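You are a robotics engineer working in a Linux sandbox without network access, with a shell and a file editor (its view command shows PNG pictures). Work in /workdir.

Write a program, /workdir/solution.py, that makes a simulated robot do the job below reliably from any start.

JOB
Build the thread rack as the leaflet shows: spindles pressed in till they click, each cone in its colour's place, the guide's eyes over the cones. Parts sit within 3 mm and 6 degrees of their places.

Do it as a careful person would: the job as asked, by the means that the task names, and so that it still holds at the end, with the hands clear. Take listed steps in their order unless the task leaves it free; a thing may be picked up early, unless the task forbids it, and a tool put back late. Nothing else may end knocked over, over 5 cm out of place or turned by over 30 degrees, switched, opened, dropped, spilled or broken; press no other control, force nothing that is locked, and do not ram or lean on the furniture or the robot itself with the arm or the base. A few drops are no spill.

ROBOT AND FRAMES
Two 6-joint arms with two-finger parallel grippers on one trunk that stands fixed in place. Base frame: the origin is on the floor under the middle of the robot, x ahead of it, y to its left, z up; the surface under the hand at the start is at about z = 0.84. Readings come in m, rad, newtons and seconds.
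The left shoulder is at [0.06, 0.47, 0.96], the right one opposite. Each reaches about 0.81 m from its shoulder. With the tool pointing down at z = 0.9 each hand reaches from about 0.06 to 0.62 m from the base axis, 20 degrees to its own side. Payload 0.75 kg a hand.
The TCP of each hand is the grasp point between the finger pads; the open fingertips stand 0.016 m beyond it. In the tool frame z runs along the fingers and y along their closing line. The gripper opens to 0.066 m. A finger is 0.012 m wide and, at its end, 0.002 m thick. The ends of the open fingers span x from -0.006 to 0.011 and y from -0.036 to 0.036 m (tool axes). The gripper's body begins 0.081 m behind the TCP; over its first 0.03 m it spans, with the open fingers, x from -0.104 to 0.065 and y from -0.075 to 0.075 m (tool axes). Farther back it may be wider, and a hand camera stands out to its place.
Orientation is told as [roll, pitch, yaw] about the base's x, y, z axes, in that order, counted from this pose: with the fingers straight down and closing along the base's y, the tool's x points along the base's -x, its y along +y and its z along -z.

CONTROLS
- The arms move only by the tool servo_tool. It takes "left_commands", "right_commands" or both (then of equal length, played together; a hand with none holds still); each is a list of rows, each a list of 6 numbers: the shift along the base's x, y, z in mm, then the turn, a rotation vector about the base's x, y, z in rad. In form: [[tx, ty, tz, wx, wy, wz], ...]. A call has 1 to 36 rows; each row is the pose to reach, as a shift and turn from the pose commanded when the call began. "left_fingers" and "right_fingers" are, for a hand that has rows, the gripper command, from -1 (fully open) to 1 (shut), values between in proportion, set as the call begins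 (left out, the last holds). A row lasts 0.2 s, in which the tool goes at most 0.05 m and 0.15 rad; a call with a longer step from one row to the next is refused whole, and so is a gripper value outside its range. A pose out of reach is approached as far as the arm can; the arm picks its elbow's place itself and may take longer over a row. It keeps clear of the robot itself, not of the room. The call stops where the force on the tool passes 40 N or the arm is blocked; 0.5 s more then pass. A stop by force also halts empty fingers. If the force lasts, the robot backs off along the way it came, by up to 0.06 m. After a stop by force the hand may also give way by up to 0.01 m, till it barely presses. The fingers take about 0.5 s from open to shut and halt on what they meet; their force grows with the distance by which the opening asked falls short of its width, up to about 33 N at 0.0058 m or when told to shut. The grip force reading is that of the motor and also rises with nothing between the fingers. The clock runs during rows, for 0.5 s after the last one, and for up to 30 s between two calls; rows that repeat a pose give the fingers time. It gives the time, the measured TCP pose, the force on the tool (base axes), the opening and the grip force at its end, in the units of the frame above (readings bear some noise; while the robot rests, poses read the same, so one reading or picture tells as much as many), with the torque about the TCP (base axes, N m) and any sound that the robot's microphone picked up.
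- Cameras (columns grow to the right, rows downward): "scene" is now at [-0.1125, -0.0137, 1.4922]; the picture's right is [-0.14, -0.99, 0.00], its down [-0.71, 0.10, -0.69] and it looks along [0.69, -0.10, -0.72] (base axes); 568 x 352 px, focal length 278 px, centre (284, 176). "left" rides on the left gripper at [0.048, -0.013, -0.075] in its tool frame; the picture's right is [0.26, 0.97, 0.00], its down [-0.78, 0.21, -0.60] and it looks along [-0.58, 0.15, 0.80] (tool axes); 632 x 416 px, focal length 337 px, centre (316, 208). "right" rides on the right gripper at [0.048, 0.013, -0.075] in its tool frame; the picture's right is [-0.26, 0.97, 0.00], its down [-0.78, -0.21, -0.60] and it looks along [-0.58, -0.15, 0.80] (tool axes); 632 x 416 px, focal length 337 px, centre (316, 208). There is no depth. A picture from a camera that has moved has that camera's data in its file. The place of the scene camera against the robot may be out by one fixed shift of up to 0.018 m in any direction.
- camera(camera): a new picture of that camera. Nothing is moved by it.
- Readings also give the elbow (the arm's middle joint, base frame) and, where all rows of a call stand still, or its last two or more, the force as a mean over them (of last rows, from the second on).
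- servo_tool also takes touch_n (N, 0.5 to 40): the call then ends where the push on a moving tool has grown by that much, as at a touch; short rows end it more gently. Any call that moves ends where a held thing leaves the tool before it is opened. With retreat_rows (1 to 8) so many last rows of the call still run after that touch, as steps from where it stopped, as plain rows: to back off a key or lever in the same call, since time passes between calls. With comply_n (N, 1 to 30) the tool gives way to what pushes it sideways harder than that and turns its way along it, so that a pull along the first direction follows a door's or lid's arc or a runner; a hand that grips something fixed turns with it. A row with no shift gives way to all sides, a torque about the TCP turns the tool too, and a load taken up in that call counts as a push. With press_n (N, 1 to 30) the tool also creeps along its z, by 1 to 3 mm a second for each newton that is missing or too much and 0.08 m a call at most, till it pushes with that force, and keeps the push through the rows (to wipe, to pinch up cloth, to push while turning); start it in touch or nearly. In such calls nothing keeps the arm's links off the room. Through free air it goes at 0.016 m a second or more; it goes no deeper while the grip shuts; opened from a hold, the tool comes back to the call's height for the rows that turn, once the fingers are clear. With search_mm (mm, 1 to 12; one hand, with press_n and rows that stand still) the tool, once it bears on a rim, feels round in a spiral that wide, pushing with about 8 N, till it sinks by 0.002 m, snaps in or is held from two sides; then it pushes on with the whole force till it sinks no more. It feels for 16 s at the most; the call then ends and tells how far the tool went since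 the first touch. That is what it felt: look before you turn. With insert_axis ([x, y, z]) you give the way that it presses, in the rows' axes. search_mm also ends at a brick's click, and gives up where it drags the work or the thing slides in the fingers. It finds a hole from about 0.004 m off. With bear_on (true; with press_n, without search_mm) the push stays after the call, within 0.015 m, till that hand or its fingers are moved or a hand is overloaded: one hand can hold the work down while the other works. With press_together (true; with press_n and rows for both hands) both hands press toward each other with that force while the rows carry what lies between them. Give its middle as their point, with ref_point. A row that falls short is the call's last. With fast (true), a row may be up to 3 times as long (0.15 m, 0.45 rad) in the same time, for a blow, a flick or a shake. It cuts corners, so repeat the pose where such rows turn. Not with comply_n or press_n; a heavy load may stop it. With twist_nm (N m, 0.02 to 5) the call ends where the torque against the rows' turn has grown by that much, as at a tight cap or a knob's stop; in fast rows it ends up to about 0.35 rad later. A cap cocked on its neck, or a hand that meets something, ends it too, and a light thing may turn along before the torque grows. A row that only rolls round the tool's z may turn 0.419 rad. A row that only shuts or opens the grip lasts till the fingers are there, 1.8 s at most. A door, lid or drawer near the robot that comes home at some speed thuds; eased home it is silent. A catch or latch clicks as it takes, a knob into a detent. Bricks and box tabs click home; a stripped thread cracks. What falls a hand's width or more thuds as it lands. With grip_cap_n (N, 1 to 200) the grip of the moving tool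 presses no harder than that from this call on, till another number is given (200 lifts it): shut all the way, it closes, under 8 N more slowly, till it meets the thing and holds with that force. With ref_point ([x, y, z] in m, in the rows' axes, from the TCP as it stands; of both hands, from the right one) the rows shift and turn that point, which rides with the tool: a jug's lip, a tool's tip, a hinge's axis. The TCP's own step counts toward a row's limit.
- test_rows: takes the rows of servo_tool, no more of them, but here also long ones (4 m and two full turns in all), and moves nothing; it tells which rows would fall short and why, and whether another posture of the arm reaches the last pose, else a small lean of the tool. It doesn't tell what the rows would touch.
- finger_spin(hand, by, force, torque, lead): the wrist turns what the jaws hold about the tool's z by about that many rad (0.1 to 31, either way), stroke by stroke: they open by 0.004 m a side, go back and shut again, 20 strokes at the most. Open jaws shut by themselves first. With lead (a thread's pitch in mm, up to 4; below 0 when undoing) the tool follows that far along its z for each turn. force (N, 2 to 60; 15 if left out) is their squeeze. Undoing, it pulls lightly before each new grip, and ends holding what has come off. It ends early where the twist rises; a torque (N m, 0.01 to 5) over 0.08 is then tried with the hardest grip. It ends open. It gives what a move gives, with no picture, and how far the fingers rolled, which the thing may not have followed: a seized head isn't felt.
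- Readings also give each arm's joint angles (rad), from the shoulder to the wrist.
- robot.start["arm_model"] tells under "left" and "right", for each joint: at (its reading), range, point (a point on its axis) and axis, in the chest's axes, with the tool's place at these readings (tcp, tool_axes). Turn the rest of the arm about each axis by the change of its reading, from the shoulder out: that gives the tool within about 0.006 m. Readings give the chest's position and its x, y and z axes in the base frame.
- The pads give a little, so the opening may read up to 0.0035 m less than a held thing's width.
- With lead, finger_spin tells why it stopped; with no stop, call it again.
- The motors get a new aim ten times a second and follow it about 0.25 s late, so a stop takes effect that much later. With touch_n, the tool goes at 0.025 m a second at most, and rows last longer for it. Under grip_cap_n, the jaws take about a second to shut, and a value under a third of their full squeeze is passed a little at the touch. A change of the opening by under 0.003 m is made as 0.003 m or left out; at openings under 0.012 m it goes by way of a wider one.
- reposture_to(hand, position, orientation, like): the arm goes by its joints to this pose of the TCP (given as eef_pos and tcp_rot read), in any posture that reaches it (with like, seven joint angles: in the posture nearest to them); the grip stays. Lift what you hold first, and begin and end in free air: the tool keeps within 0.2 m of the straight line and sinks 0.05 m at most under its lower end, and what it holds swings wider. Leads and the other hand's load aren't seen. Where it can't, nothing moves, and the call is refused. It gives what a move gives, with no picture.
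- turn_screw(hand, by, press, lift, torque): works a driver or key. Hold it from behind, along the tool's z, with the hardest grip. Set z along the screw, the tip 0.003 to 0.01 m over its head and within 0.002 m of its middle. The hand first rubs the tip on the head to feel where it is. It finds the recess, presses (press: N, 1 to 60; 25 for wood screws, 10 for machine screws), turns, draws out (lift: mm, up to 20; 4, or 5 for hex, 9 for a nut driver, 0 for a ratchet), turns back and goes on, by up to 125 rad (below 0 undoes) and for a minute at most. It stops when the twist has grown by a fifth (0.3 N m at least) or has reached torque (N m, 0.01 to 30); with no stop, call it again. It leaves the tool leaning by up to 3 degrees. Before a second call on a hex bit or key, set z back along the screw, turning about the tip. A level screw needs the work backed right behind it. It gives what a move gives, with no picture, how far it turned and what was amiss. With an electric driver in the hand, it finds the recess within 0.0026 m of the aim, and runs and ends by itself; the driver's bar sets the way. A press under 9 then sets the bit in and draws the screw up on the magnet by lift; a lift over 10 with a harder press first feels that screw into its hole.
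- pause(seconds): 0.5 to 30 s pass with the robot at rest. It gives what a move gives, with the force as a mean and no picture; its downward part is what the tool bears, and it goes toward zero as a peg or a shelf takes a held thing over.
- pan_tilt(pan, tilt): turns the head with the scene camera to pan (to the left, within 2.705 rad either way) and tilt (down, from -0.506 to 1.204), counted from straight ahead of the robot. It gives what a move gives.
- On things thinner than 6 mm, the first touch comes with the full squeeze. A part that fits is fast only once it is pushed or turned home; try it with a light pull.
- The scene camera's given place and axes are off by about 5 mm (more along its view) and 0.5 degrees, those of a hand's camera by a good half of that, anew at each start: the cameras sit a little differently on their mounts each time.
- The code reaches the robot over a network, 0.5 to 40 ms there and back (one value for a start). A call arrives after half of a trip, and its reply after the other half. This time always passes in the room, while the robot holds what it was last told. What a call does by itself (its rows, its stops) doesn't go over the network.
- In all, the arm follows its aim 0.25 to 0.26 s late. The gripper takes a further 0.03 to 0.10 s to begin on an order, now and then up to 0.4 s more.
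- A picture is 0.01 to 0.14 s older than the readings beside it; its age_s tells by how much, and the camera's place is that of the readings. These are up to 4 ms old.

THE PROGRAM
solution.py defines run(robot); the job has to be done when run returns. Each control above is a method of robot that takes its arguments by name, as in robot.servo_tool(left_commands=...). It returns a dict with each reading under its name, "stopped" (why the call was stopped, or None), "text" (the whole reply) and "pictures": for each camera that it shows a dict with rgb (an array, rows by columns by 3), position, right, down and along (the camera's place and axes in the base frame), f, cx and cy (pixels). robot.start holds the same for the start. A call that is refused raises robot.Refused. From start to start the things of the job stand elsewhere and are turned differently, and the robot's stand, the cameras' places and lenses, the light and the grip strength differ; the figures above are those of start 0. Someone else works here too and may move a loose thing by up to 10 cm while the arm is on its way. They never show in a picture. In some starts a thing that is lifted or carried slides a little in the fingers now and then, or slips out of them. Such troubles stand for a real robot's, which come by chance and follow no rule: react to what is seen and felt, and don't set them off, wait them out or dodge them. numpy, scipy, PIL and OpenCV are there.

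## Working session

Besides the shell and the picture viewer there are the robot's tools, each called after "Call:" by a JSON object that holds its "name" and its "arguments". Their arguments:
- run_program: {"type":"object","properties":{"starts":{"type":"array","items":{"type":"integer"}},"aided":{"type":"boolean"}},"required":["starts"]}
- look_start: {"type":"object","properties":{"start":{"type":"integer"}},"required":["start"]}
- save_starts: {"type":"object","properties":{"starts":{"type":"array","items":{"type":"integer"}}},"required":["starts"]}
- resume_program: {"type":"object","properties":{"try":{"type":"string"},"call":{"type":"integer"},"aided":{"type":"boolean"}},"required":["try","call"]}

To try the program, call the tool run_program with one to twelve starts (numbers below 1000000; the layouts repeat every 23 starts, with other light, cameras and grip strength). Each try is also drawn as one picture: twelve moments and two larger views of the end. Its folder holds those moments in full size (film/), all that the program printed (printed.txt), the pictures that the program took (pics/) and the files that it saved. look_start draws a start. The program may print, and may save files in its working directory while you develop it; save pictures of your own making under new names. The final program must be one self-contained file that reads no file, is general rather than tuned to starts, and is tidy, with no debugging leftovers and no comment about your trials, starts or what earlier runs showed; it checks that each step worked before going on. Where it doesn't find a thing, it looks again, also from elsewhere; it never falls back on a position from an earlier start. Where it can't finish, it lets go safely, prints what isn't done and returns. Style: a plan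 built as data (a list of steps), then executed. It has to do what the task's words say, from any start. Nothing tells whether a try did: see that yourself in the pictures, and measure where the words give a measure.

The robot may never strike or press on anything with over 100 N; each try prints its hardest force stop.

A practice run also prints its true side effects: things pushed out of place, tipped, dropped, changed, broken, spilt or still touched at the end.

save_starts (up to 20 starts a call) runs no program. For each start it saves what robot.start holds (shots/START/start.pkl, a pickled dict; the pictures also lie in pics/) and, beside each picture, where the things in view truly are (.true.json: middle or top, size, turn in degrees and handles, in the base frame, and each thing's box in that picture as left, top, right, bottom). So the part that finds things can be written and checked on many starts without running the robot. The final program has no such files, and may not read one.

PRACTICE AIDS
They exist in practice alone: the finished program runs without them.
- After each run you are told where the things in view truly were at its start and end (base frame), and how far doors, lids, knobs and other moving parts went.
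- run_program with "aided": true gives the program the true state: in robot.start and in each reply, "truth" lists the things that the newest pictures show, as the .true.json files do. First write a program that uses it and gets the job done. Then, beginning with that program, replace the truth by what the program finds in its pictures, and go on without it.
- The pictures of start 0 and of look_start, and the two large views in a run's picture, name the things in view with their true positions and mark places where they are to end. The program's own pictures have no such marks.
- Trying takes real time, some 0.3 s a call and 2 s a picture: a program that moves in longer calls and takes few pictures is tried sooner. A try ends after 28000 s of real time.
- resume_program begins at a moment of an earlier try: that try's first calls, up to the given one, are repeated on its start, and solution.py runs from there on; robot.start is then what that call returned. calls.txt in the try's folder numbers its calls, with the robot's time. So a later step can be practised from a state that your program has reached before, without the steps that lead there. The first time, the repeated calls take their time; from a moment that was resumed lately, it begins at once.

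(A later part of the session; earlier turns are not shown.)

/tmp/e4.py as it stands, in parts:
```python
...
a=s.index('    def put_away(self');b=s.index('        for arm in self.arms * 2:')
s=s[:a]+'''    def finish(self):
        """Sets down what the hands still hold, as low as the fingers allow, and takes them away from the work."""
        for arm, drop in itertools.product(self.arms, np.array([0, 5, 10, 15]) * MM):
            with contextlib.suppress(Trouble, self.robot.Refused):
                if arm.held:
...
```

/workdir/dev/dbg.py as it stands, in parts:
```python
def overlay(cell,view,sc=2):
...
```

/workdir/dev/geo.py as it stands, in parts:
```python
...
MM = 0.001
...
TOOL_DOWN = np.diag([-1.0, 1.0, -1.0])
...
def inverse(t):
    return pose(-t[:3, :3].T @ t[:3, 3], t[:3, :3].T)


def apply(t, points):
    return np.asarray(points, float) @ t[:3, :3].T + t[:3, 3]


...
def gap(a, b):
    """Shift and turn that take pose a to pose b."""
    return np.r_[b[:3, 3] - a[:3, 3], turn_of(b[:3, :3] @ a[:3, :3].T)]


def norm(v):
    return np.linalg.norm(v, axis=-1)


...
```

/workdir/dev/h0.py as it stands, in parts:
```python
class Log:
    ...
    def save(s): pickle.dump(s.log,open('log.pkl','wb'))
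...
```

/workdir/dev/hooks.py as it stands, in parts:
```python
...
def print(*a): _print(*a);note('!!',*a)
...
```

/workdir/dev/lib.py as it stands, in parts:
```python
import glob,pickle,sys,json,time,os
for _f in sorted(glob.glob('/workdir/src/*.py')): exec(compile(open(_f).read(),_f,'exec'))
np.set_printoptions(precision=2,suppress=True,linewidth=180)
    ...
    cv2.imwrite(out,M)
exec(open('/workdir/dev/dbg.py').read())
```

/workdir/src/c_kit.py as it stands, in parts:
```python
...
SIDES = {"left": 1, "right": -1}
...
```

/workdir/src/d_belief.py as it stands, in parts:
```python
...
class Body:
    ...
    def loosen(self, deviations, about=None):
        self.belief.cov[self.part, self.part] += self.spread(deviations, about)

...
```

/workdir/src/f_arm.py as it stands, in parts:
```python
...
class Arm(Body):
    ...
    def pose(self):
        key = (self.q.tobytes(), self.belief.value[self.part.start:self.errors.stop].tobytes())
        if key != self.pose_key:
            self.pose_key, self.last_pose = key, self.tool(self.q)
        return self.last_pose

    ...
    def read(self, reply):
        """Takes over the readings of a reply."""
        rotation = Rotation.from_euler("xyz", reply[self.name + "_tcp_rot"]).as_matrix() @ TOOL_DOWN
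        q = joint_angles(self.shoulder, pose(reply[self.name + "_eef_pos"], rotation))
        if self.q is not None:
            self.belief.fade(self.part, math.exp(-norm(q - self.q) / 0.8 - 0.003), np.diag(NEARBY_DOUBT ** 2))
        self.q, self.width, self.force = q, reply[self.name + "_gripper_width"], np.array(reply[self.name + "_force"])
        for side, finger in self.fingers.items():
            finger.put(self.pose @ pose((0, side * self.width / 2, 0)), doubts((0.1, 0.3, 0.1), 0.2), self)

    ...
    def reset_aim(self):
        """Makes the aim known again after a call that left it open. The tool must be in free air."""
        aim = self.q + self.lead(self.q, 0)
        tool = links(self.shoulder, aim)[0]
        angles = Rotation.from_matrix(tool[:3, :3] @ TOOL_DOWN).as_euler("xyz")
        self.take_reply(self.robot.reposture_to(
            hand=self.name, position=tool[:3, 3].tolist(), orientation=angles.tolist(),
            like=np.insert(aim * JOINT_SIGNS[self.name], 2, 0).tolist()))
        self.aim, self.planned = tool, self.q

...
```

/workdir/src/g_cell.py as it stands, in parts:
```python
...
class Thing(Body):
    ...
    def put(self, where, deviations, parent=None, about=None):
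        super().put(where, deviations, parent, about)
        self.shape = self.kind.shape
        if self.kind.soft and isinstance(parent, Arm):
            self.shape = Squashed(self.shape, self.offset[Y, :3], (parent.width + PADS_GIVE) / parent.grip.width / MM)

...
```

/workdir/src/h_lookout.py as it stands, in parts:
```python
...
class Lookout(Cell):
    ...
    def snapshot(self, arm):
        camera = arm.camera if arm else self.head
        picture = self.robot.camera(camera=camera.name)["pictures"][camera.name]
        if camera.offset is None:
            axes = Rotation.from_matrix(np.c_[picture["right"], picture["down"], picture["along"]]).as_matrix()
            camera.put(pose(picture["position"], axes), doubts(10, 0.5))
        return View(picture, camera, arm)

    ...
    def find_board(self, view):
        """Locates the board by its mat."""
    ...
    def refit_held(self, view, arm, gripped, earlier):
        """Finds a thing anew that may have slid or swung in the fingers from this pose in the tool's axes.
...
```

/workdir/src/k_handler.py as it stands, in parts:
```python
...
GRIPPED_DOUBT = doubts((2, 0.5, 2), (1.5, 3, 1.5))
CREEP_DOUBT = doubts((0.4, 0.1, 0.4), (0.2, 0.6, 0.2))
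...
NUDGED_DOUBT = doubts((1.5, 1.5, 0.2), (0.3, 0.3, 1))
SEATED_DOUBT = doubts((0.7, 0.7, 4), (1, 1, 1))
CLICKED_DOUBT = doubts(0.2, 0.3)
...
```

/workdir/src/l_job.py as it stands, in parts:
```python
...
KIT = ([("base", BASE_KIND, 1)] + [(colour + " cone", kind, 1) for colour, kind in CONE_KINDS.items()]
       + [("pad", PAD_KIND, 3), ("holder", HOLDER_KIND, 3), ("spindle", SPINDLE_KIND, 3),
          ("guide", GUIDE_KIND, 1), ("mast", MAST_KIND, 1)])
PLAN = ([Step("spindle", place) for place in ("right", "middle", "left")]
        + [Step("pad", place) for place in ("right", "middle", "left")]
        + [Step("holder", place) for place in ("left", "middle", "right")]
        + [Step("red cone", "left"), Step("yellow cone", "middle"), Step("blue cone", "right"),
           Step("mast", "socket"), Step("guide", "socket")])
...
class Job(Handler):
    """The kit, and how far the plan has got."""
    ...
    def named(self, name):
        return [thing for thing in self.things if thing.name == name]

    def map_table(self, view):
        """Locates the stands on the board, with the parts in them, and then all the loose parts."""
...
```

```bash
cd /workdir && sed -n 60,353p src/e_vision.py; cat src/d_belief.py; sed -n 1,30p src/g_cell.py
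```

```text
    for angle in np.arange(0, 180, 4) * DEG:
        along, across = np.tensordot(rot(Z, -angle)[:2, :2], np.indices((2 * half + 1,) * 2)[::-1] - half, 1)
        patches = [(np.abs(along - side * a) < size / 2) & (np.abs(across - side * b) < width / 2)
                   for a, b, size in (half_rod, flank, end) for side in (-1, 1)]
        means = [cv2.filter2D(marked, -1, patch / patch.sum()) for patch in patches]
        score = np.min(means[:2], 0) - np.max(means[2:], 0)
        best, headings = np.maximum(best, score), np.where(score > best, angle, headings)
    return best, headings


@dataclasses.dataclass
class Trace:
    """The part of a body's contour that a camera should see, in the body's own axes."""
    points: np.ndarray
    directions: np.ndarray
    weights: np.ndarray


class View:
    """One picture and the camera that took it."""

    def __init__(self, picture, camera, arm):
        self.camera, self.arm, self.focal, self.sights = camera, arm, picture["f"], {}
        self.centre = np.array([picture["cx"], picture["cy"]]) - 0.5
        self.rgb = np.asarray(picture["rgb"], np.float32)
        self.size = np.array(self.rgb.shape[1::-1])
        self.light = cv2.GaussianBlur(vivid((self.rgb / 255) ** GAMMA), (0, 0), 0.6)
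        red, green, blue = np.moveaxis(np.log(cv2.GaussianBlur(self.rgb, (0, 0), 0.8) + 8), 2, 0)
        self.tints = np.dstack([red - green, blue - green, (red + green + blue) / 3 - 4])

    def project(self, points):
        local = apply(inverse(self.camera.pose), points)
        return self.centre + self.focal * local[..., :2] / np.maximum(local[..., 2:], 1e-3)

    def shows(self, pixels):
        return ((pixels > 4) & (pixels < self.size - 5)).all(-1)

    def unhidden(self, points, blockers):
        """Which of these points are in the picture and well clear of the blockers (shape, pose, margin)."""
        shown, eye = self.shows(self.project(points)), self.camera.pose[:3, 3]
        for shape, where, margin in blockers:
            back = inverse(where)
            shown[shown] = ~shape.hides(apply(back, points[shown]), apply(back, eye), margin + 2 * MM)
        return shown

    def point_at(self, pixels, height):
        """Where the rays of these pixels meet a level plane."""
        eye = self.camera.pose
        rays = (np.asarray(pixels) - self.centre) / self.focal @ eye[:3, :2].T + eye[:3, Z]
        return eye[:3, 3] + rays * (height - eye[Z, 3]) / np.minimum(rays[..., Z:], -1e-3)

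    def rates(self, points):
        """Pixels of some points, their depth, and how the pixels move with a shift and turn of the points."""
        eye = self.camera.pose
        local = apply(inverse(eye), points)
        depth = np.maximum(local[:, Z:], 1e-3)
        slopes = local[:, :2] / depth
        by_shift = (eye[:3, :2].T - slopes[..., None] * eye[:3, Z]) * (self.focal / depth)[..., None]
        by_turn = np.cross(points[:, None], by_shift)
        return self.centre + self.focal * slopes, depth[:, 0], np.concatenate([by_shift, by_turn], -1)

    def lay_out(self, trace, where):
        """Pixels, their normals, depths and rates for a trace at a pose."""
        pixels, depth, rates = self.rates(apply(where, trace.points))
        along = unit(np.einsum("nij,nj->ni", rates[..., :3], trace.directions @ where[:3, :3].T))
        return pixels, np.c_[-along[:, 1], along[:, 0]], depth, rates

    def trace(self, shape, where, blockers):
        """Works out which edges of a shape show; blockers are (shape, pose, margin)."""
        eye = self.camera.pose[:3, 3]
        points, directions, lines = shape.contour(apply(inverse(where), eye))
        pixels, normals, depth, _ = self.lay_out(Trace(points, directions, None), where)
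        shown = np.flatnonzero(self.shows(pixels) & (depth > 0.02))
        for other, place, margin in [(shape, where, -0.05 * MM)] + blockers:
            if len(shown):
                back = inverse(place)
                shown = shown[~other.hides(apply(back @ where, points[shown]), apply(back, eye), margin)]
        shown = shown[np.unique(np.c_[lines[shown], pixels[shown] // 2], axis=0, return_index=True)[1]]
        pixels, normals, lines = pixels[shown], normals[shown], lines[shown]
        apart = pixels[:, None] - pixels
        blurred_together = ((norm(apart) < 12) & (np.abs((apart * normals[:, None]).sum(-1)) < 2.5)
                            & (lines[:, None] != lines) & (np.abs(normals @ normals.T) > 0.9)).any(1)
        weights = np.minimum(1, 5 / np.bincount(lines)[lines]) * np.where(blurred_together, 0.15, 1)
        return Trace(points[shown], directions[shown], weights)

    def nearest_edges(self, pixels, normals, reach):
        """For each point, the offset of the likeliest edge along its normal, and how clear that edge is."""
        half = int(max(3, 2.5 * reach)) * 2 + 2
        steps = np.arange(-half, half + 1) / 2
        sideways = np.c_[normals[:, 1], -normals[:, 0]]
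        profile = 0
        for aside in (-1, 0, 1):
            grid = ((pixels + aside * sideways)[:, None] + steps[:, None] * normals[:, None]).astype(np.float32)
            profile = profile + cv2.remap(self.light, grid, None, cv2.INTER_CUBIC, borderMode=cv2.BORDER_REPLICATE) / 3
        slope = norm(profile[:, 2:] - profile[:, :-2])
        before, here, after, steps = slope[:, :-2], slope[:, 1:-1], slope[:, 2:], steps[2:-2]
        level = np.maximum(profile[:, 2:-2].mean(-1), 0.004)
        strength = here * 255 / GAMMA * level ** (1 / GAMMA - 1)
        score = np.where((here >= before) & (here > after), strength / (strength + 12), 0)
        best = np.arange(len(pixels)), (score * np.exp(-0.5 * (steps / reach) ** 2)).argmax(1)
        bend = np.minimum(before[best] - 2 * here[best] + after[best], -1e-9)
        offsets = steps[best[1]] + 0.5 * np.clip(0.5 * (before[best] - after[best]) / bend, -0.5, 0.5)
        return offsets, (score[best] > 0) * strength[best] ** 2 / (strength[best] ** 2 + 36)

    def support(self, trace, where):
        """The share of a trace that lies on edges of the picture."""
        if len(trace.points) == 0:
            return 0.0
        offsets, clear = self.nearest_edges(*self.lay_out(trace, where)[:2], 1.5)
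        return float(np.mean(np.minimum(1, 1.5 * clear) * np.exp(-0.5 * (offsets / 0.8) ** 2)))

    def edge_maps(self):
        """How much each pixel looks like an edge, for each direction of the edge's normal."""
        image = cv2.GaussianBlur(vivid(self.rgb), (0, 0), 1.0)
        dx, dy = cv2.Sobel(image, -1, 1, 0) / 8, cv2.Sobel(image, -1, 0, 1) / 8
        xx, xy, yy = (dx * dx).sum(2), (dx * dy).sum(2), (dy * dy).sum(2)
        angles = np.arange(DIRECTIONS, dtype=np.float32)[:, None, None] * math.pi / DIRECTIONS
        slopes = np.sqrt(np.abs((xx + yy) / 2 + (xx - yy) / 2 * np.cos(2 * angles) + xy * np.sin(2 * angles)))
        excess = np.maximum(slopes - np.roll(slopes, DIRECTIONS // 2, 0), 0)
        return excess / (excess + 3)

    def slide(self, pixels, normals, reach, slack=0):
        """Slides a contour over the picture: the best few (score, shift) within reach."""
        rim = reach + slack
        total, chosen = 0, np.unique(np.linspace(0, len(pixels) - 1, 90).astype(int))
        kinds = np.round(np.arctan2(normals[:, 1], normals[:, 0]) * DIRECTIONS / math.pi).astype(int) % DIRECTIONS
        for pixel, kind in zip(pixels[chosen], kinds[chosen]):
            window = cv2.getRectSubPix(self.edge_maps[kind], (2 * rim + 1,) * 2, tuple(pixel))
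            total = total + (cv2.dilate(window, np.ones((2 * slack + 1,) * 2)) if slack else window)
        total = cv2.GaussianBlur(total / len(chosen), (0, 0), 0.5 + slack / 2)
        total -= np.median(total)
        rows, columns = np.nonzero(total == cv2.dilate(total, np.ones((5, 5))))
        return [(float(total[rows[i], columns[i]]), np.array([columns[i], rows[i]]) - rim)
                for i in np.argsort(-total[rows, columns])[:4]]

    def likeness(self, tint, rows=slice(None), columns=slice(None)):
        return np.exp(-0.5 * (((self.tints[rows, columns] - tint.mean) / tint.spread) ** 2).sum(-1)).astype(np.float32)

    def tinted(self, kind, where):
        """How well the picture's colours suit a thing of this kind at this pose."""
        core = np.vstack([0.6 * s.corners + 0.4 * s.corners.mean(0) for s in kind.shape.solids[kind.coloured]])
        pixels = self.project(apply(where, core))
        columns, rows = pixels[self.shows(pixels)].round().astype(int).T
        return float(self.likeness(kind.tint, rows, columns).sum() / len(pixels))

    def sees(self, body, needed=0.4):
        support, count = self.sights.get(body, (0, 0))
        return support > needed and count >= 15

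    def misses(self, body, needed=0.4, points=30):
        support, count = self.sights.get(body, (0, 0))
        return support <= needed and count >= points


def rough_shifts(view, traces):
    """Finds roughly where each body's contour lies, so that the shifts of all agree with the belief."""
    belief, eye_sway = view.camera.belief, view.camera.sway()
    entries = []
    for body, trace in traces.items():
        if len(trace.points) < 12 or body.shape is BOARD:
            continue
        pixels, normals, _, rates = view.lay_out(trace, body.pose)
        sway, middle = body.sway() - eye_sway, rates.mean(0)
        cov = sway @ belief.cov @ sway.T
        doubt = math.sqrt(np.trace(middle @ cov @ middle.T))
        warp = math.sqrt(np.einsum("nij,jk,nik->", rates - middle, cov, rates - middle) / len(rates))
        found = view.slide(pixels, normals, int(np.clip(3 * doubt + 3, 6, 80)), int(min(warp / 1.5, 4)))
        worth = 40 * min(1.0, len(pixels) / 40)
        entries.append((body, middle @ sway, 1.5 + warp / 2, [(worth * (s - 0.12), at) for s, at in found]))
    if not entries:
        return {}
    entries.sort(key=lambda entry: -entry[3][0][0])
    rates = np.vstack([entry[1] for entry in entries])
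    cov = rates @ belief.cov @ rates.T + np.diag(np.repeat([entry[2] ** 2 for entry in entries], 2))
    beam = [(0.0, {})]
    for i, entry in enumerate(entries):
        beam += [(gain + worth, {**shifts, i: at}) for gain, shifts in beam for worth, at in entry[3] if worth > 0]

        def cost(guess):
            rows = [2 * k + axis for k in guess[1] for axis in (0, 1)]
            shifts = np.ravel(list(guess[1].values()))
            return shifts @ np.linalg.solve(cov[np.ix_(rows, rows)], shifts) / 2 - guess[0]

        beam = sorted(beam, key=cost)[:8]
    return {entries[i][0]: at for i, at in beam[0][1].items()}


@dataclasses.dataclass
class Fit:
    """A state of the belief, what the picture adds to the state before, and (support, points in view) of each body."""
    value: np.ndarray
    cov: np.ndarray
    information: np.ndarray
    pull: np.ndarray
    sights: dict = None

    def gain_over(self, other):
        return sum((support - other.sights[body][0]) * min(count, other.sights[body][1], 150)
                   for body, (support, count) in self.sights.items())


def posterior(cov, information):
    out = np.linalg.solve(np.eye(len(cov)) + cov @ information, cov)
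    return (out + out.T) / 2


class Observation:
    """Refines the belief from one picture. Blockers are (shape, pose, margin) of what is not fitted."""

    def __init__(self, view, bodies, blockers):
        self.view, self.bodies, self.blockers, self.belief = view, bodies, blockers, view.camera.belief
        self.value, self.cov = self.belief.value.copy(), self.belief.cov.copy()

    def traces(self, chosen):
        solids = {body: (body.shape, body.pose, body.rim) for body in self.bodies if body.known}
        return {body: self.view.trace(body.shape, body.pose,
                                      self.blockers + [solid for other, solid in solids.items() if other is not body])
                for body in chosen}

    def fit_edges(self, bodies, shifts, reaches):
        """Moves the belief till the bodies' edges lie on the picture's, first by the shifts, then by the reaches."""
        view, belief = self.view, self.belief
        for stage, reach in enumerate([None] * bool(shifts) + reaches):
            if stage < 2 or reach in (4, 1.5):
                traces = self.traces(bodies)
            information, pull, eye_sway = np.zeros_like(self.cov), np.zeros_like(self.value), view.camera.sway()
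            for body, trace in traces.items():
                if len(trace.points) < 4 or (reach is None and body not in shifts):
                    continue
                pixels, normals, depth, rates = view.lay_out(trace, body.pose)
                if reach is None:
                    offsets, weights = normals @ shifts[body], np.full(len(pixels), 1.5 / len(pixels))
                else:
                    offsets, clear = view.nearest_edges(pixels, normals, reach)
                    noise = (0.4 * reach) ** 2 + (0.3 * MM * view.focal / depth) ** 2
                    weights = trace.weights * clear / (1 + (offsets / (0.5 * reach)) ** 2) / noise
                rows, sway = np.einsum("ni,nij->nj", normals, rates), body.sway() - eye_sway
                information += sway.T @ (rows.T * weights @ rows) @ sway
                pull += sway.T @ (rows.T @ (weights * offsets))
            pull += information @ (belief.value - self.value)
            cov = posterior(belief.cov, information)
            belief.value = self.value + cov @ pull
        return Fit(belief.value, cov, information, pull)

    def attempt(self, cov, reaches, fresh=(), start=None):
        """One fit, from the belief or from an earlier fit, and once more without the bodies that do not agree."""
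        self.belief.value, self.belief.cov = self.value, cov
        if start:
            shifts, chosen = {}, [body for body in self.bodies if start.sights[body][0] > AGREEING]
        else:
            shifts = rough_shifts(self.view, self.traces([body for body in self.bodies if body not in fresh]))
            shifts.update({body: np.zeros(2) for body in fresh})
            chosen = [body for body in self.bodies if body in shifts or body.shape is BOARD]
        for _ in range(2):
            self.belief.value = start.value if start else self.value
            fit = self.fit_edges(chosen, shifts, reaches)
            fit.sights = {body: (self.view.support(trace, body.pose), len(trace.points))
                          for body, trace in self.traces(self.bodies).items()}
            agreeing = [body for body, (support, count) in fit.sights.items() if support > AGREEING and count >= 6]
            if set(agreeing) == set(chosen):
                break
            chosen = agreeing
        return fit

    def least_doubt(self, fit, jolts):
        """The belief's covariance with only those jolts added that it takes to explain a fit."""
        def surprise(cov):
            return (np.linalg.slogdet(np.eye(len(cov)) + cov @ fit.information)[1]
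                    - fit.pull @ posterior(cov, fit.information) @ fit.pull)

        cov = self.cov
        for _ in jolts:
            wider = min((cov + jolt for jolt in jolts), key=surprise)
            if surprise(wider) > surprise(cov) - 4:
                break
            cov = wider
        return cov

    def refine(self, fresh=(), reaches=NEAR_REACHES):
        """The fresh bodies have just been found in this picture. If others fit badly, they or the camera may
        have been jolted. Returns (support, points in view) for each body."""
        fit = self.attempt(self.cov, reaches, fresh)
        poor = [body for body, (support, count) in fit.sights.items()
                if support < 0.78 and count >= 25 and body.may_move and body not in fresh]
        if poor:
            self.belief.value = self.value
            jolts = [body.jolt() for body in poor + [self.view.arm] if body]
            second = self.attempt(self.cov + sum(jolts), FAR_REACHES, fresh)
            if second.gain_over(fit) > 8:
                second = self.attempt(self.least_doubt(second, jolts), NEAR_REACHES[1:], start=second)
                fit = second if second.gain_over(fit) > 8 else fit
        self.belief.value, self.belief.cov = fit.value.copy(), fit.cov
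        return fit.sights
# ---------------------------------------------------------------------------
# What is believed of where things, hands and cameras are: one Kalman filter
# ---------------------------------------------------------------------------
def doubts(shift, spin):
    """Six standard deviations from millimetres and degrees, each given as one number or three."""
    return np.r_[np.broadcast_to(shift, 3) * MM, np.broadcast_to(spin, 3) * DEG]


class Belief:
    """The values and the covariance of all corrections."""

    def __init__(self):
        self.value, self.cov = np.zeros(0), np.zeros((0, 0))

    def add(self, deviations):
        part = slice(len(self.value), len(self.value) + len(deviations))
        self.value, self.cov = np.pad(self.value, (0, len(deviations))), np.pad(self.cov, (0, len(deviations)))
        self.cov[part, part] = np.diag(np.square(deviations))
        return part

    def fade(self, part, keep, cov):
        """Keeps only a share of what is known of a part; the rest gives way to cov."""
        self.value[part] *= keep
        self.cov[part, :] *= keep
        self.cov[:, part] *= keep
        self.cov[part, part] += (1 - keep ** 2) * cov


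class Body:
    """Something whose pose is an offset from its parent's, with a correction that the belief holds."""
    may_move = False

    def __init__(self, belief, name, shape=None, rim=-0.1 * MM):
        self.belief, self.name, self.shape, self.rim = belief, name, shape, rim
        self.part = belief.add(np.zeros(6))
        self.parent, self.offset, self.missing = None, None, False

    @property
    def pose(self):
        own = self.offset @ small_move(self.belief.value[self.part])
        return self.parent.pose @ own if self.parent else own

    @property
    def known(self):
        return self.offset is not None and not self.missing and (self.parent is None or self.parent.known)

    @property
    def middle(self):
        return apply(self.pose, self.shape.middle)

    def sway(self):
        """How the body shifts and turns with each number of the belief."""
        out = self.parent.sway() if self.parent else np.zeros((6, len(self.belief.value)))
        out[:, self.part] += adjoint(self.pose)
        return out

    def spread(self, deviations, about):
        axes = np.eye(6) if about is None else adjoint(inverse(self.pose) @ about)
        return axes * np.square(deviations) @ axes.T

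    def put(self, where, deviations, parent=None, about=None):
        """Begins anew with this pose, doubted along and about the axes of the pose `about` (or its own)."""
        self.parent, self.offset = parent, inverse(parent.pose) @ where if parent else where
        self.belief.value[self.part], self.missing = 0, False
        self.belief.fade(self.part, 0, self.spread(deviations, about))

    def loosen(self, deviations, about=None):
        self.belief.cov[self.part, self.part] += self.spread(deviations, about)

    def jolt(self):
        """What an unnoticed jolt would add to the belief's covariance."""
        out = np.zeros_like(self.belief.cov)
        out[self.part, self.part] = self.spread(*self.jolt_doubt())
        return out


# ---------------------------------------------------------------------------
# The work cell: what stands where, and how the arms get about in it
# ---------------------------------------------------------------------------
TRAVEL_ROOM = 22 * MM
PARKED = np.array([0.3, -0.5, 1.65])


class Thing(Body):
    """A thing on the table; depth is how far it must rise to come free of its parent."""

    def __init__(self, belief, name, kind):
        super().__init__(belief, name, kind.shape)
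        self.kind, self.depth, self.mounted, self.may_move = kind, 0.0, False, kind.loose
        self.lost_at, self.seen_close, self.right_way_round = None, False, math.inf

    def put(self, where, deviations, parent=None, about=None):
        super().put(where, deviations, parent, about)
        self.shape = self.kind.shape
        if self.kind.soft and isinstance(parent, Arm):
            self.shape = Squashed(self.shape, self.offset[Y, :3], (parent.width + PADS_GIVE) / parent.grip.width / MM)

    def jolt_doubt(self):
        if isinstance(self.parent, Arm):
            return doubts((4, 1.5, 4), (2, 4, 2)), self.parent.pose
        if self.parent:
            return doubts((1, 1, 3 if self.parent.kind.loose else 0.5), (2, 2, 3)), None
        return doubts((5, 5, 0.5), (0.5, 0.5, 4)), pose(self.middle)


@functools.cache
```

Call:
{"name": "save_starts", "arguments": {"starts": [163]}}

```text
shots/163: start.pkl, pics/000_scene.true.json, pics/000_right.true.json, pics/000_left.true.json
```

```bash
cd /workdir && ls runs/053_start163/pics | grep png | sed 's/.png//' | tr '\n' ' '; python3 - <<'E'
from PIL import Image, ImageDraw
names=['765_right','766_left','774_left','775_right','776_scene','780_right','791_right','795_right','796_left','799_right','800_left','804_scene']
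W,H=632,416
m=Image.new('RGB',(W*3,H*4))
for i,n in enumerate(names):
    im=Image.open(f'runs/053_start163/pics/{n}.png').convert('RGB').resize((W,H)).point(lambda v:int(255*(v/255)**0.8))
    ImageDraw.Draw(im).text((5,5),n,fill=(255,0,0))
    m.paste(im,((i%3)*W,(i//3)*H))
m.save('/tmp/m163.png')
E
sed -n 90,151p src/c_kit.py; sed -n 1,32p src/j_planner.py; sed -n 74,101p src/g_cell.py
```

```text
000_left 000_right 000_scene 010_scene 013_left 016_left 018_left 021_right 023_right 026_right 027_scene 031_right 034_right 044_right 052_right 053_left 057_right 058_left 068_right 069_left 077_left 078_right 080_scene 085_right 087_right 099_right 107_right 108_left 112_right 113_left 122_right 123_left 133_left 134_right 135_scene 139_left 142_left 154_left 164_left 165_right 170_left 171_right 182_left 183_right 190_left 191_right 196_left 197_right 209_left 210_right 217_right 218_left 220_scene 226_right 229_right 241_right 244_right 245_left 250_right 251_left 266_right 267_left 279_left 280_right 282_scene 284_right 286_right 298_right 305_right 306_left 310_right 311_left 326_right 327_left 333_left 334_right 335_scene 337_left 339_left 351_left 356_left 357_right 363_left 364_right 375_left 376_right 388_right 389_left 390_scene 393_right 395_right 403_right 408_right 409_left 415_right 416_left 428_right 429_left 441_left 442_right 443_scene 445_right 447_right 456_right 461_right 462_left 467_right 468_left 479_right 480_left 492_left 493_right 494_scene 498_right 500_right 508_right 513_right 514_left 519_right 520_left 531_right 532_left 543_left 544_right 545_scene 548_right 550_right 560_right 567_right 568_left 573_right 574_left 584_right 585_left 596_left 597_right 598_scene 603_right 605_right 615_right 618_right 619_left 623_right 624_left 634_right 635_left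 647_left 648_right 649_scene 652_right 654_right 666_right 669_right 670_left 674_right 675_left 686_right 687_left 698_left 699_right 700_scene 703_left 705_left 718_left 723_left 725_right 727_right 738_right 748_right 749_left 753_right 754_left 765_right 766_left 774_left 775_right 776_scene 780_right 782_right 791_right 795_right 796_left 799_right 800_left 804_scene 808_right 815_right 818_right 820_right 832_right 836_right 837_left 842_right 843_left 854_right 855_left 865_left 866_right 869_scene 873_scene 876_right 878_right 881_scene 883_right 886_scene 888_right 891_scene 893_right 896_scene 898_right 901_scene 903_right 

def camera_mount(side):
    """Where a hand's camera is meant to sit, in the tool's axes."""
    mirror = np.diag([1, -side, 1])
    axes = Rotation.from_matrix(mirror @ CAMERA_AXES @ np.diag([-side, 1, 1])).as_matrix()
    return pose((0.048, -side * 0.013, -0.075), axes)


def links(shoulder, q):
    """For joint angles (..., 6): the tool's pose, the joints' axes, and shoulder, elbow, wrist and TCP."""
    q = np.asarray(q, float)
    upper = rot(Z, q[..., 0]) @ rot(Y, q[..., 1])
    fore = upper @ rot(Y, q[..., 2] - math.pi / 2) @ rot(X, q[..., 3])
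    hand = fore @ rot(Y, q[..., 4]) @ rot(X, q[..., 5])
    elbow = shoulder + upper @ UPPER_ARM
    wrist = elbow + fore[..., X] * FOREARM
    tool = np.zeros(q.shape[:-1] + (4, 4))
    tool[..., :3, :3], tool[..., :3, 3], tool[..., 3, 3] = hand @ WRIST_TO_TOOL, wrist + hand[..., X] * HAND, 1
    zero = np.zeros_like(elbow)
    axes = np.stack([zero + UP, upper[..., Y], upper[..., Y], fore[..., X], fore[..., Y], hand[..., X]], -2)
    return tool, axes, np.stack([zero + shoulder, elbow, wrist, tool[..., :3, 3]], -2)


def joint_angles(shoulder, tool):
    """Joint angles for tool poses (..., 4, 4), elbow up; a pose out of reach gets a straight arm."""
    wrist = tool[..., :3, 3] - HAND * tool[..., :3, Z] - shoulder
    upper, crook, span = norm(UPPER_ARM), math.atan2(UPPER_ARM[X], UPPER_ARM[Z]), norm(wrist)
    bend = np.arccos(np.clip((span ** 2 - upper ** 2 - FOREARM ** 2) / (2 * upper * FOREARM), -1, 1))
    rise = np.arcsin(wrist[..., Z] / span) + np.arctan2(FOREARM * np.sin(bend), upper + FOREARM * np.cos(bend))
    waist = np.arctan2(wrist[..., Y], wrist[..., X])
    m = np.swapaxes(rot(Z, waist) @ rot(Y, bend - rise), -1, -2) @ tool[..., :3, :3] @ WRIST_TO_TOOL.T
    return np.stack([waist, math.pi / 2 - crook - rise, bend + crook, np.arctan2(m[..., 1, 0], -m[..., 2, 0]),
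                     np.arccos(np.clip(m[..., 0, 0], -1, 1)), np.arctan2(m[..., 0, 1], m[..., 0, 2])], -1)


def joint_twists(shoulder, q):
    """Shift (of the origin) and turn that one radian of each joint gives: (..., 6 joints, 6)."""
    _, axes, points = links(shoulder, q)
    return np.concatenate([np.cross(points[..., [0, 0, 1, 2, 2, 2], :], axes), axes], -1)


def weight_torques(shoulder, q):
    """Torque of the arm's own weight about each joint, in N m."""
    tool, _, points = links(shoulder, q)
    middles = np.stack([0.32 * points[..., 0, :] + 0.68 * points[..., 1, :], points[..., 1:3, :].mean(-2),
                        tool[..., :3, :] @ np.array([-0.008, 0, -0.11, 1])], -2)
    carried = np.array([[0, 0, 0], [1, 1, 1], [0, 1, 1], [0, 0, 1], [0, 0, 1], [0, 0, 1]]) * [7.8, 7.4, 6.4]
    twists, moments = joint_twists(shoulder, q), carried @ middles
    return twists[..., 4] * moments[..., X] - twists[..., 3] * moments[..., Y] - twists[..., Z] * carried.sum(1)


def joint_room(q):
    """How far the joint nearest to its limit is from it."""
    return np.minimum(q - LOWEST, HIGHEST - q).min(-1)


def grip_axes(azimuth, tilt):
    """The tool's axes with level fingers and the camera on top, leaning from straight down by tilt."""
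    return rot(Z, azimuth) @ rot(Y, -tilt) @ np.diag([1.0, -1.0, -1.0])


# ---------------------------------------------------------------------------
# Choosing arms and grips that take a thing from where it is to its seat
# ---------------------------------------------------------------------------
STANDOFF = 55 * MM
HOVER = 20 * MM
DETOUR_COST = 5.0
FAILURE_COST = 2.5
STEADY_ELBOW = 0.65


@dataclasses.dataclass(frozen=True)
class Seat:
    """A thing's place in the axes of its host, how far it slides down to it, how well it must be aimed,
    and the forces to press it home with. A host that `tips` may be left leaning in its own seat."""
    host: Thing
    offset: np.ndarray
    depth: float
    play: float
    forces: tuple = ()
    clicks: bool = False
    tips: bool = False

    @property
    def pose(self):
        return self.host.pose @ self.offset

    def off_plumb(self, thing):
        """The level shift that brings a thing to where this seat is when the host stands upright."""
        return ((self.host.parent.pose @ self.host.offset @ self.offset) - thing.pose)[:3, 3] * [1, 1, 0]


class Station:

class Cell:
    """The arms and the things, and free ways among them."""

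    def __init__(self, robot):
        self.robot, self.belief, self.mishaps = robot, Belief(), (Trouble, robot.Refused)
        self.arms = [Arm(robot, self.belief, name) for name in SIDES]
        self.arms[0].partner, self.arms[1].partner = self.arms[::-1]
        self.things, self.furniture = [], [(DECK, pose()), (TABLE_TOP, pose((0.4, 0, BOARD_TOP)))]
        self.board = self.add("board", Kind(BOARD, floor=True))
        self.dice = np.random.default_rng(0)

    def add(self, name, kind):
        self.things.append(Thing(self.belief, name, kind))
        return self.things[-1]

    @property
    def located(self):
        return [thing for thing in self.things if thing.known]

    @property
    def placed(self):
        """The located things, and the missing ones at their likeliest places."""
        return [thing for thing in self.things if thing.offset is not None]

    def obstacles(self, *without):
        return self.furniture + [(thing.shape, thing.pose) for thing in self.placed if thing not in without]
```

View /tmp/m163.png

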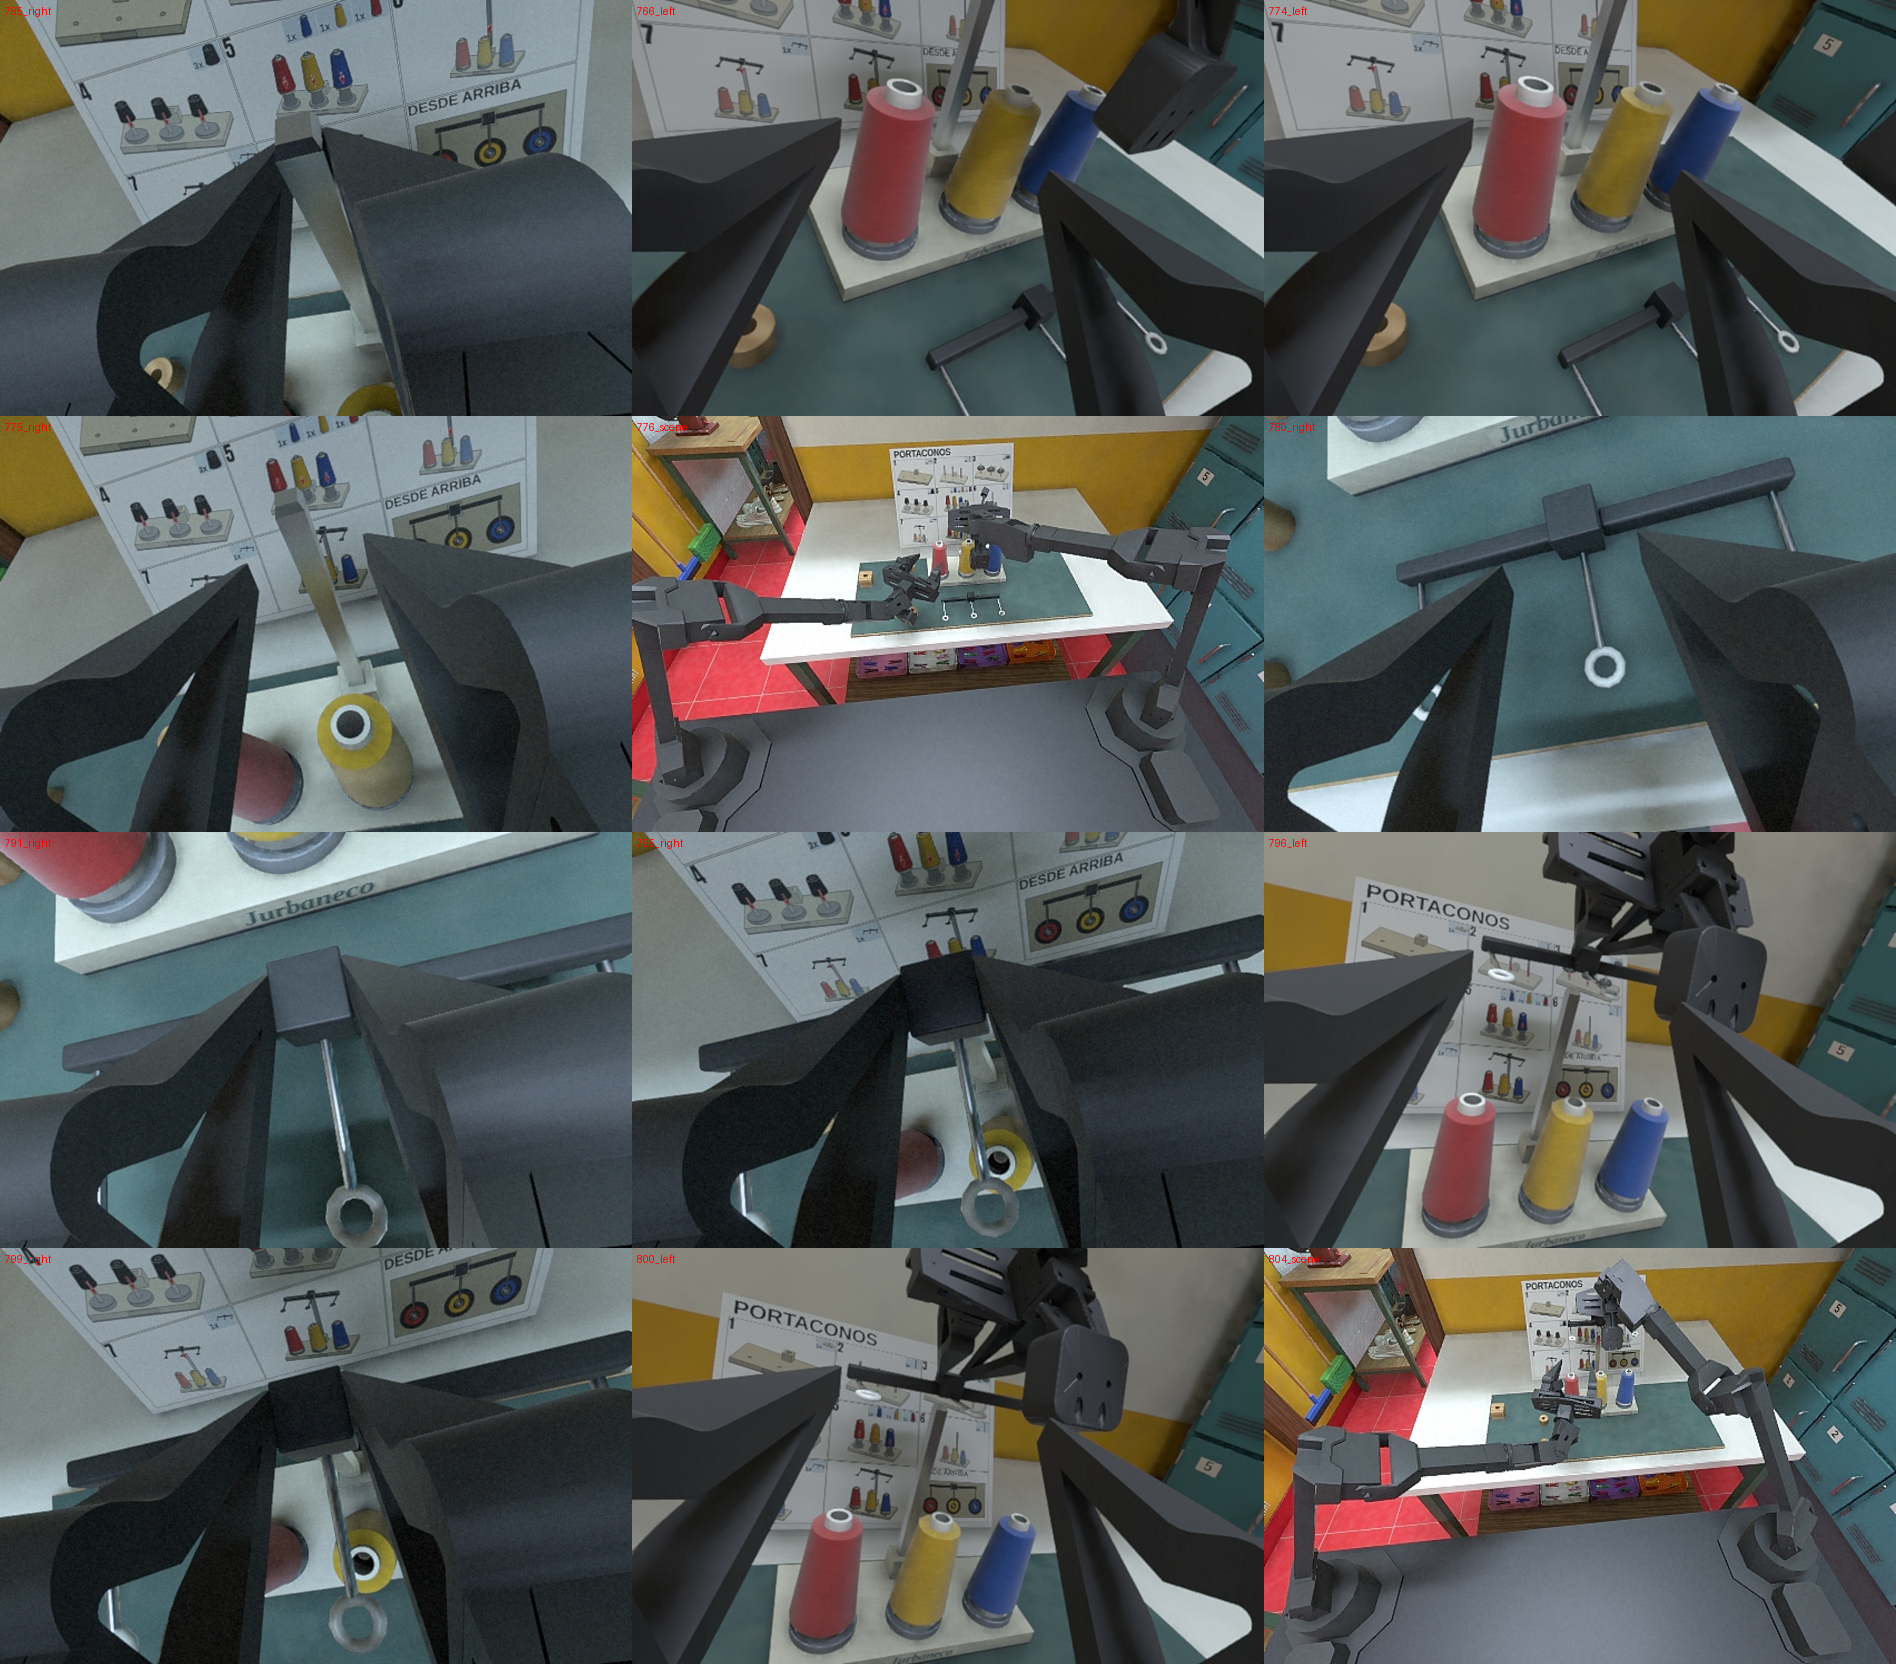

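```bash
cd /workdir && cat > dev/off163.py <<'E'
"""offline refit of a plain run's pictures: python3 dev/off163.py"""
import glob,json,pickle,sys,os
src=''.join(open(f).read()+'\n' for f in sorted(glob.glob(os.environ.get('SRC','/workdir/src')+'/*.py')))
exec(src);exec(open('/workdir/dev/dbg.py').read())
from PIL import Image
np.set_printoptions(precision=1,suppress=True,linewidth=200)
RUN='/workdir/runs/053_start163/pics/';start=pickle.load(open('/workdir/shots/163/start.pkl','rb'))
def campose(p): return pose(p['position'],Rotation.from_matrix(np.c_[p['right'],p['down'],p['along']]).as_matrix())
def toolpose(r,n): return pose(r[n+'_eef_pos'],Rotation.from_euler('xyz',r[n+'_tcp_rot']).as_matrix()@TOOL_DOWN)
MOUNT={n:inverse(toolpose(start,n))@campose(start['pictures'][n]) for n in SIDES}
class R:
    class Refused(Exception): pass
    start=start
    def camera(s,camera): return {'pictures':{camera:s.pic}}
robot=R();job=Job(robot);A={a.name:a for a in job.arms}
def load(name):
    p=json.load(open(RUN+name+'.json'));p['rgb']=np.array(Image.open(RUN+name+'.png').convert('RGB'));return p
def setarm(name,width=None):
    n=name.split('_')[1];t=campose(load(name))@inverse(MOUNT[n])
    A[n].read({n+'_eef_pos':t[:3,3],n+'_tcp_rot':Rotation.from_matrix(t[:3,:3]@TOOL_DOWN).as_euler('xyz'),n+'_gripper_width':A[n].width if width is None else width*MM,n+'_force':[0,0,0]})
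def report(name,v):
    m=job.mast;g=job.named('guide')[0];seat=job.seat(PLAN[12]).pose;top=apply(inverse(seat),apply(m.pose,np.array([0,0,.2])))*1000-[0,0,200]
    s=' '.join('%s%d/%d'%(t.name[:3],100*v.sights[t][0],v.sights[t][1]) for t in job.things+job.fingers if v.sights.get(t,(0,0))[1]>=12 and t.name not in('stand','pad','holder','spindle'))
    print(name,s,'| masttop',top,'guide',apply(inverse(seat),g.pose[:3,3])*1000-[0,0,200] if g.offset is not None else '',flush=True)
    cv2.imwrite('/tmp/ov_%s.jpg'%name,overlay(job,v))
def look(name,width=None):
    n=name.split('_')[1]
    if n!='scene': setarm(name,width)
    robot.pic=load(name);v=job.look(A.get(n));report(name,v);return v
def check(a,b):
    g=A['right'].held;setarm(a);setarm(b);g.loosen(CREEP_DOUBT,A['right'].pose);views=[]
    for name in(a,b):
        gripped=inverse(A['right'].pose)@g.pose;robot.pic=load(name);v=job.look(A[name.split('_')[1]]);job.refit_held(v,A['right'],gripped,views);views.append(v);report(name,v)
robot.pic=load('010_scene');v=job.snapshot(None);job.find_board(v);job.map_table(v)
for n in '013_left 016_left 018_left 021_right 023_right 026_right'.split(): look(n,66)
pools={n:job.named(n) for n,_,_ in KIT}
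for step in PLAN[:13]:
    seat=job.seat(step);t=pools[step.part].pop();t.put(seat.pose,CLICKED_DOUBT if step.part=='spindle' else SEATED_DOUBT,seat.host);t.mounted=True;t.may_move=step.part in('mast',) or 'cone' in step.part;t.depth=seat.depth;job.done[step]=t
job.base.loosen(NUDGED_DOUBT*2)
setarm('775_right',34);look('774_left',66);look('775_right',34);look('776_scene');look('780_right',40);look('782_right',40)
g=job.named('guide')[0];r=A['right']
hold=min((h for h in g.kind.holds if h.grip is g.kind.grips[0]),key=lambda h:norm(gap(g.pose@h.pose,r.pose)[3:]))
setarm('791_right',20.3);g.put(r.pose@inverse(hold.pose),GRIPPED_DOUBT,r,r.pose);r.held=g;r.grip=hold.grip
look('791_right');check('795_right','796_left');check('799_right','800_left');look('804_scene')
for n in '836_right 842_right 854_right'.split():
    setarm(n);seat=job.seat(PLAN[12]).pose;print(n,'tcp rel. upright mast top',apply(inverse(seat),r.pose[:3,3])*1000-[0,0,200],'z axis',r.pose[:3,Z])
E
time python3 dev/off163.py
```

```text
013_left boa69/77 bas89/57 gui81/213 mas80/91 fin94/78 fin90/76 | masttop [-57.3 324.8 -17.4] guide [-162.9   -0.  -218.4]
016_left boa96/47 fin93/78 fin97/76 | masttop [-57.3 324.8 -17.5] guide [-162.8   -0.  -218.4]
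018_left boa96/44 bas94/341 yel93/35 gui82/241 fin91/78 fin94/76 | masttop [-57.6 324.8 -17.1] guide [-162.6   -0.4 -218.6]
021_right boa94/69 yel93/67 blu89/239 fin96/74 fin97/75 | masttop [-57.7 324.9 -17.2] guide [-162.5   -0.3 -218.5]
023_right boa96/48 yel92/274 fin91/74 fin97/75 | masttop [-57.7 324.9 -17.3] guide [-162.5   -0.2 -218.4]
026_right boa89/32 bas92/382 blu89/38 gui77/280 fin96/74 fin93/75 | masttop [-57.3 325.  -17.7] guide [-162.4    0.1 -218.1]
774_left boa96/39 bas85/165 red87/255 yel83/267 blu80/184 gui85/170 mas90/111 fin97/78 fin97/76 | masttop [-0.7 -0.8 -0. ] guide [-162.3    0.2 -217.5]
775_right bas87/132 red84/56 yel89/251 mas84/205 fin73/78 fin95/78 | masttop [-1.7  0.2  0.9] guide [-162.2    0.2 -217.4]
776_scene boa96/85 bas89/81 red89/75 yel88/34 gui93/142 mas72/12 | masttop [-1.6 -0.1  0.9] guide [-162.2    0.2 -217.6]
780_right bas85/60 gui80/334 fin79/78 fin96/78 | masttop [-1.5 -0.1  0.8] guide [-162.1    0.1 -217.8]
782_right bas74/64 gui75/284 fin79/78 fin90/78 | masttop [-1.4 -0.1  0.7] guide [-162.1    0.2 -217.8]
791_right bas81/111 red81/56 gui80/173 fin50/77 fin82/65 | masttop [-1.4 -0.1  0.7] guide [-161.4    0.  -185.2]
795_right bas79/84 red87/43 yel83/127 gui76/154 mas45/76 fin28/69 fin79/66 | masttop [-3.1 -3.7  0.5] guide [-1.4 -2.9 19.5]
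796_left boa93/13 bas90/214 red89/256 yel88/228 blu88/208 gui69/218 mas83/175 fin93/78 fin94/76 fin49/15 fin79/27 | masttop [ 1.9 -1.4  3.1] guide [-1.3 -2.6 19.2]
799_right bas80/85 red90/41 yel89/144 gui71/155 mas66/37 fin29/68 fin80/68 | masttop [ 1.3 -1.1  3.2] guide [-0.3 -3.2  8.9]
800_left boa94/13 bas90/207 red89/253 yel88/227 blu87/208 gui66/222 mas82/172 fin97/78 fin93/76 fin32/15 fin80/35 | masttop [ 1.2 -1.   3.2] guide [-0.3 -3.   8.9]
804_scene boa95/76 bas93/43 red83/35 yel79/48 blu85/78 gui83/26 mas83/31 | masttop [ 1.3 -1.   3.3] guide [ 4.3 -3.5 16.1]
836_right tcp rel. upright mast top [10.8 -5.3 66.1] z axis [ 0.8  0.  -0.6]
842_right tcp rel. upright mast top [ 9.1 -5.8 52.3] z axis [ 0.9  0.  -0.5]
854_right tcp rel. upright mast top [ 8.9 -6.  36.6] z axis [ 0.9  0.  -0.5]
real	1m31.466s
user	2m18.485s
sys	0m0.435s
```

```bash
cd /workdir && for d in runs/*/; do if [ -f $d/looks.pkl ] && grep -q "guide socket" $d/detail.txt 2>/dev/null; then echo -n "$(basename $d) "; fi; done; echo; cat dev/mounted.py; cat dev/final.py
```

```text
027_start28 027_start32 027_start34 027_start36 027_start42 030_start30 030_start31 030_start35 030_start39 030_start40 030_start44 030_start45 030_start52 031_start37 031_start38 031_start41 031_start43 031_start46 031_start47 031_start49 031_start50 031_start57 031_start59 031_start65 032_start41 033_start48 033_start51 033_start53 033_start54 033_start55 033_start56 033_start62 033_start63 033_start67 034_start60 034_start61 034_start64 034_start66 034_start69 034_start70 034_start71 034_start77 034_start81 034_start91 034_start98 036_start72 036_start74 036_start76 036_start78 036_start80 036_start82 036_start86 036_start88 036_start90 036_start93 036_start96 043_start123 043_start128 043_start132 043_start133 043_start134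 043_start135 043_start136 043_start137 043_start138 043_start139 043_start140 043_start141 
import pickle,glob,re,collections,numpy as np,sys
names=['head','board','base','red','yel','blu']+['pad']*3+['hol']*3+['spi']*3+['gui','mas']
rows=[]
for d in sorted(glob.glob('/workdir/runs/034_*')+glob.glob('/workdir/runs/036_*')+glob.glob('/workdir/runs/043_*')):
    L=pickle.load(open(d+'/looks.pkl','rb'))
    for l in open(d+'/detail.txt'):
        m=re.match(r'#(\d+) look (\w+)',l)
        if not m or int(m[1]) not in L: continue
        b=L[int(m[1])][1]['b']
        items=re.findall(r' (red|yel|blu|pad|hol|spi|gui|mas)(\d+)/(\d+)(\[[^]]*\])?',l)
        for k in set(i[0] for i in items):
            idx=[i for i,n in enumerate(names) if n==k]
            st=[(b[i][2][2],b[i][2][3]) for i in idx]
            if any(a and mv for a,mv in st):
                allm=all(a and mv for a,mv in st)
                for it in items:
                    if it[0]==k: rows.append((d.split('/')[-1],int(m[1]),m[2]=='head',k,int(it[1]),int(it[2]),it[3],allm))
for head in (1,0):
    for lo,hi in((12,15),(15,20),(20,30),(30,60),(60,999)):
        r=[x for x in rows if x[2]==head and lo<=x[5]<hi]
        bad=[x for x in r if x[4]<=(50 if head else 40)]
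        print('head' if head else 'hand',lo,hi,len(r),len(bad),dict(collections.Counter((x[0][1:3]+x[0][9:],x[3]) for x in bad)))
import pickle,numpy as np,sys,glob
for f in sorted(glob.glob('/workdir/runs/%s*/log.pkl'%sys.argv[1])):
    L=pickle.load(open(f,'rb'));seen={}
    for k,(n,_,r) in enumerate(L):
        for x in r.get('truth') or []:
            if x['tilt']>120: seen.setdefault(x['name'],[]).append(k)
    print(f.split('/')[-2],{a:(b[0],b[-1]) for a,b in seen.items()},len(L))
```

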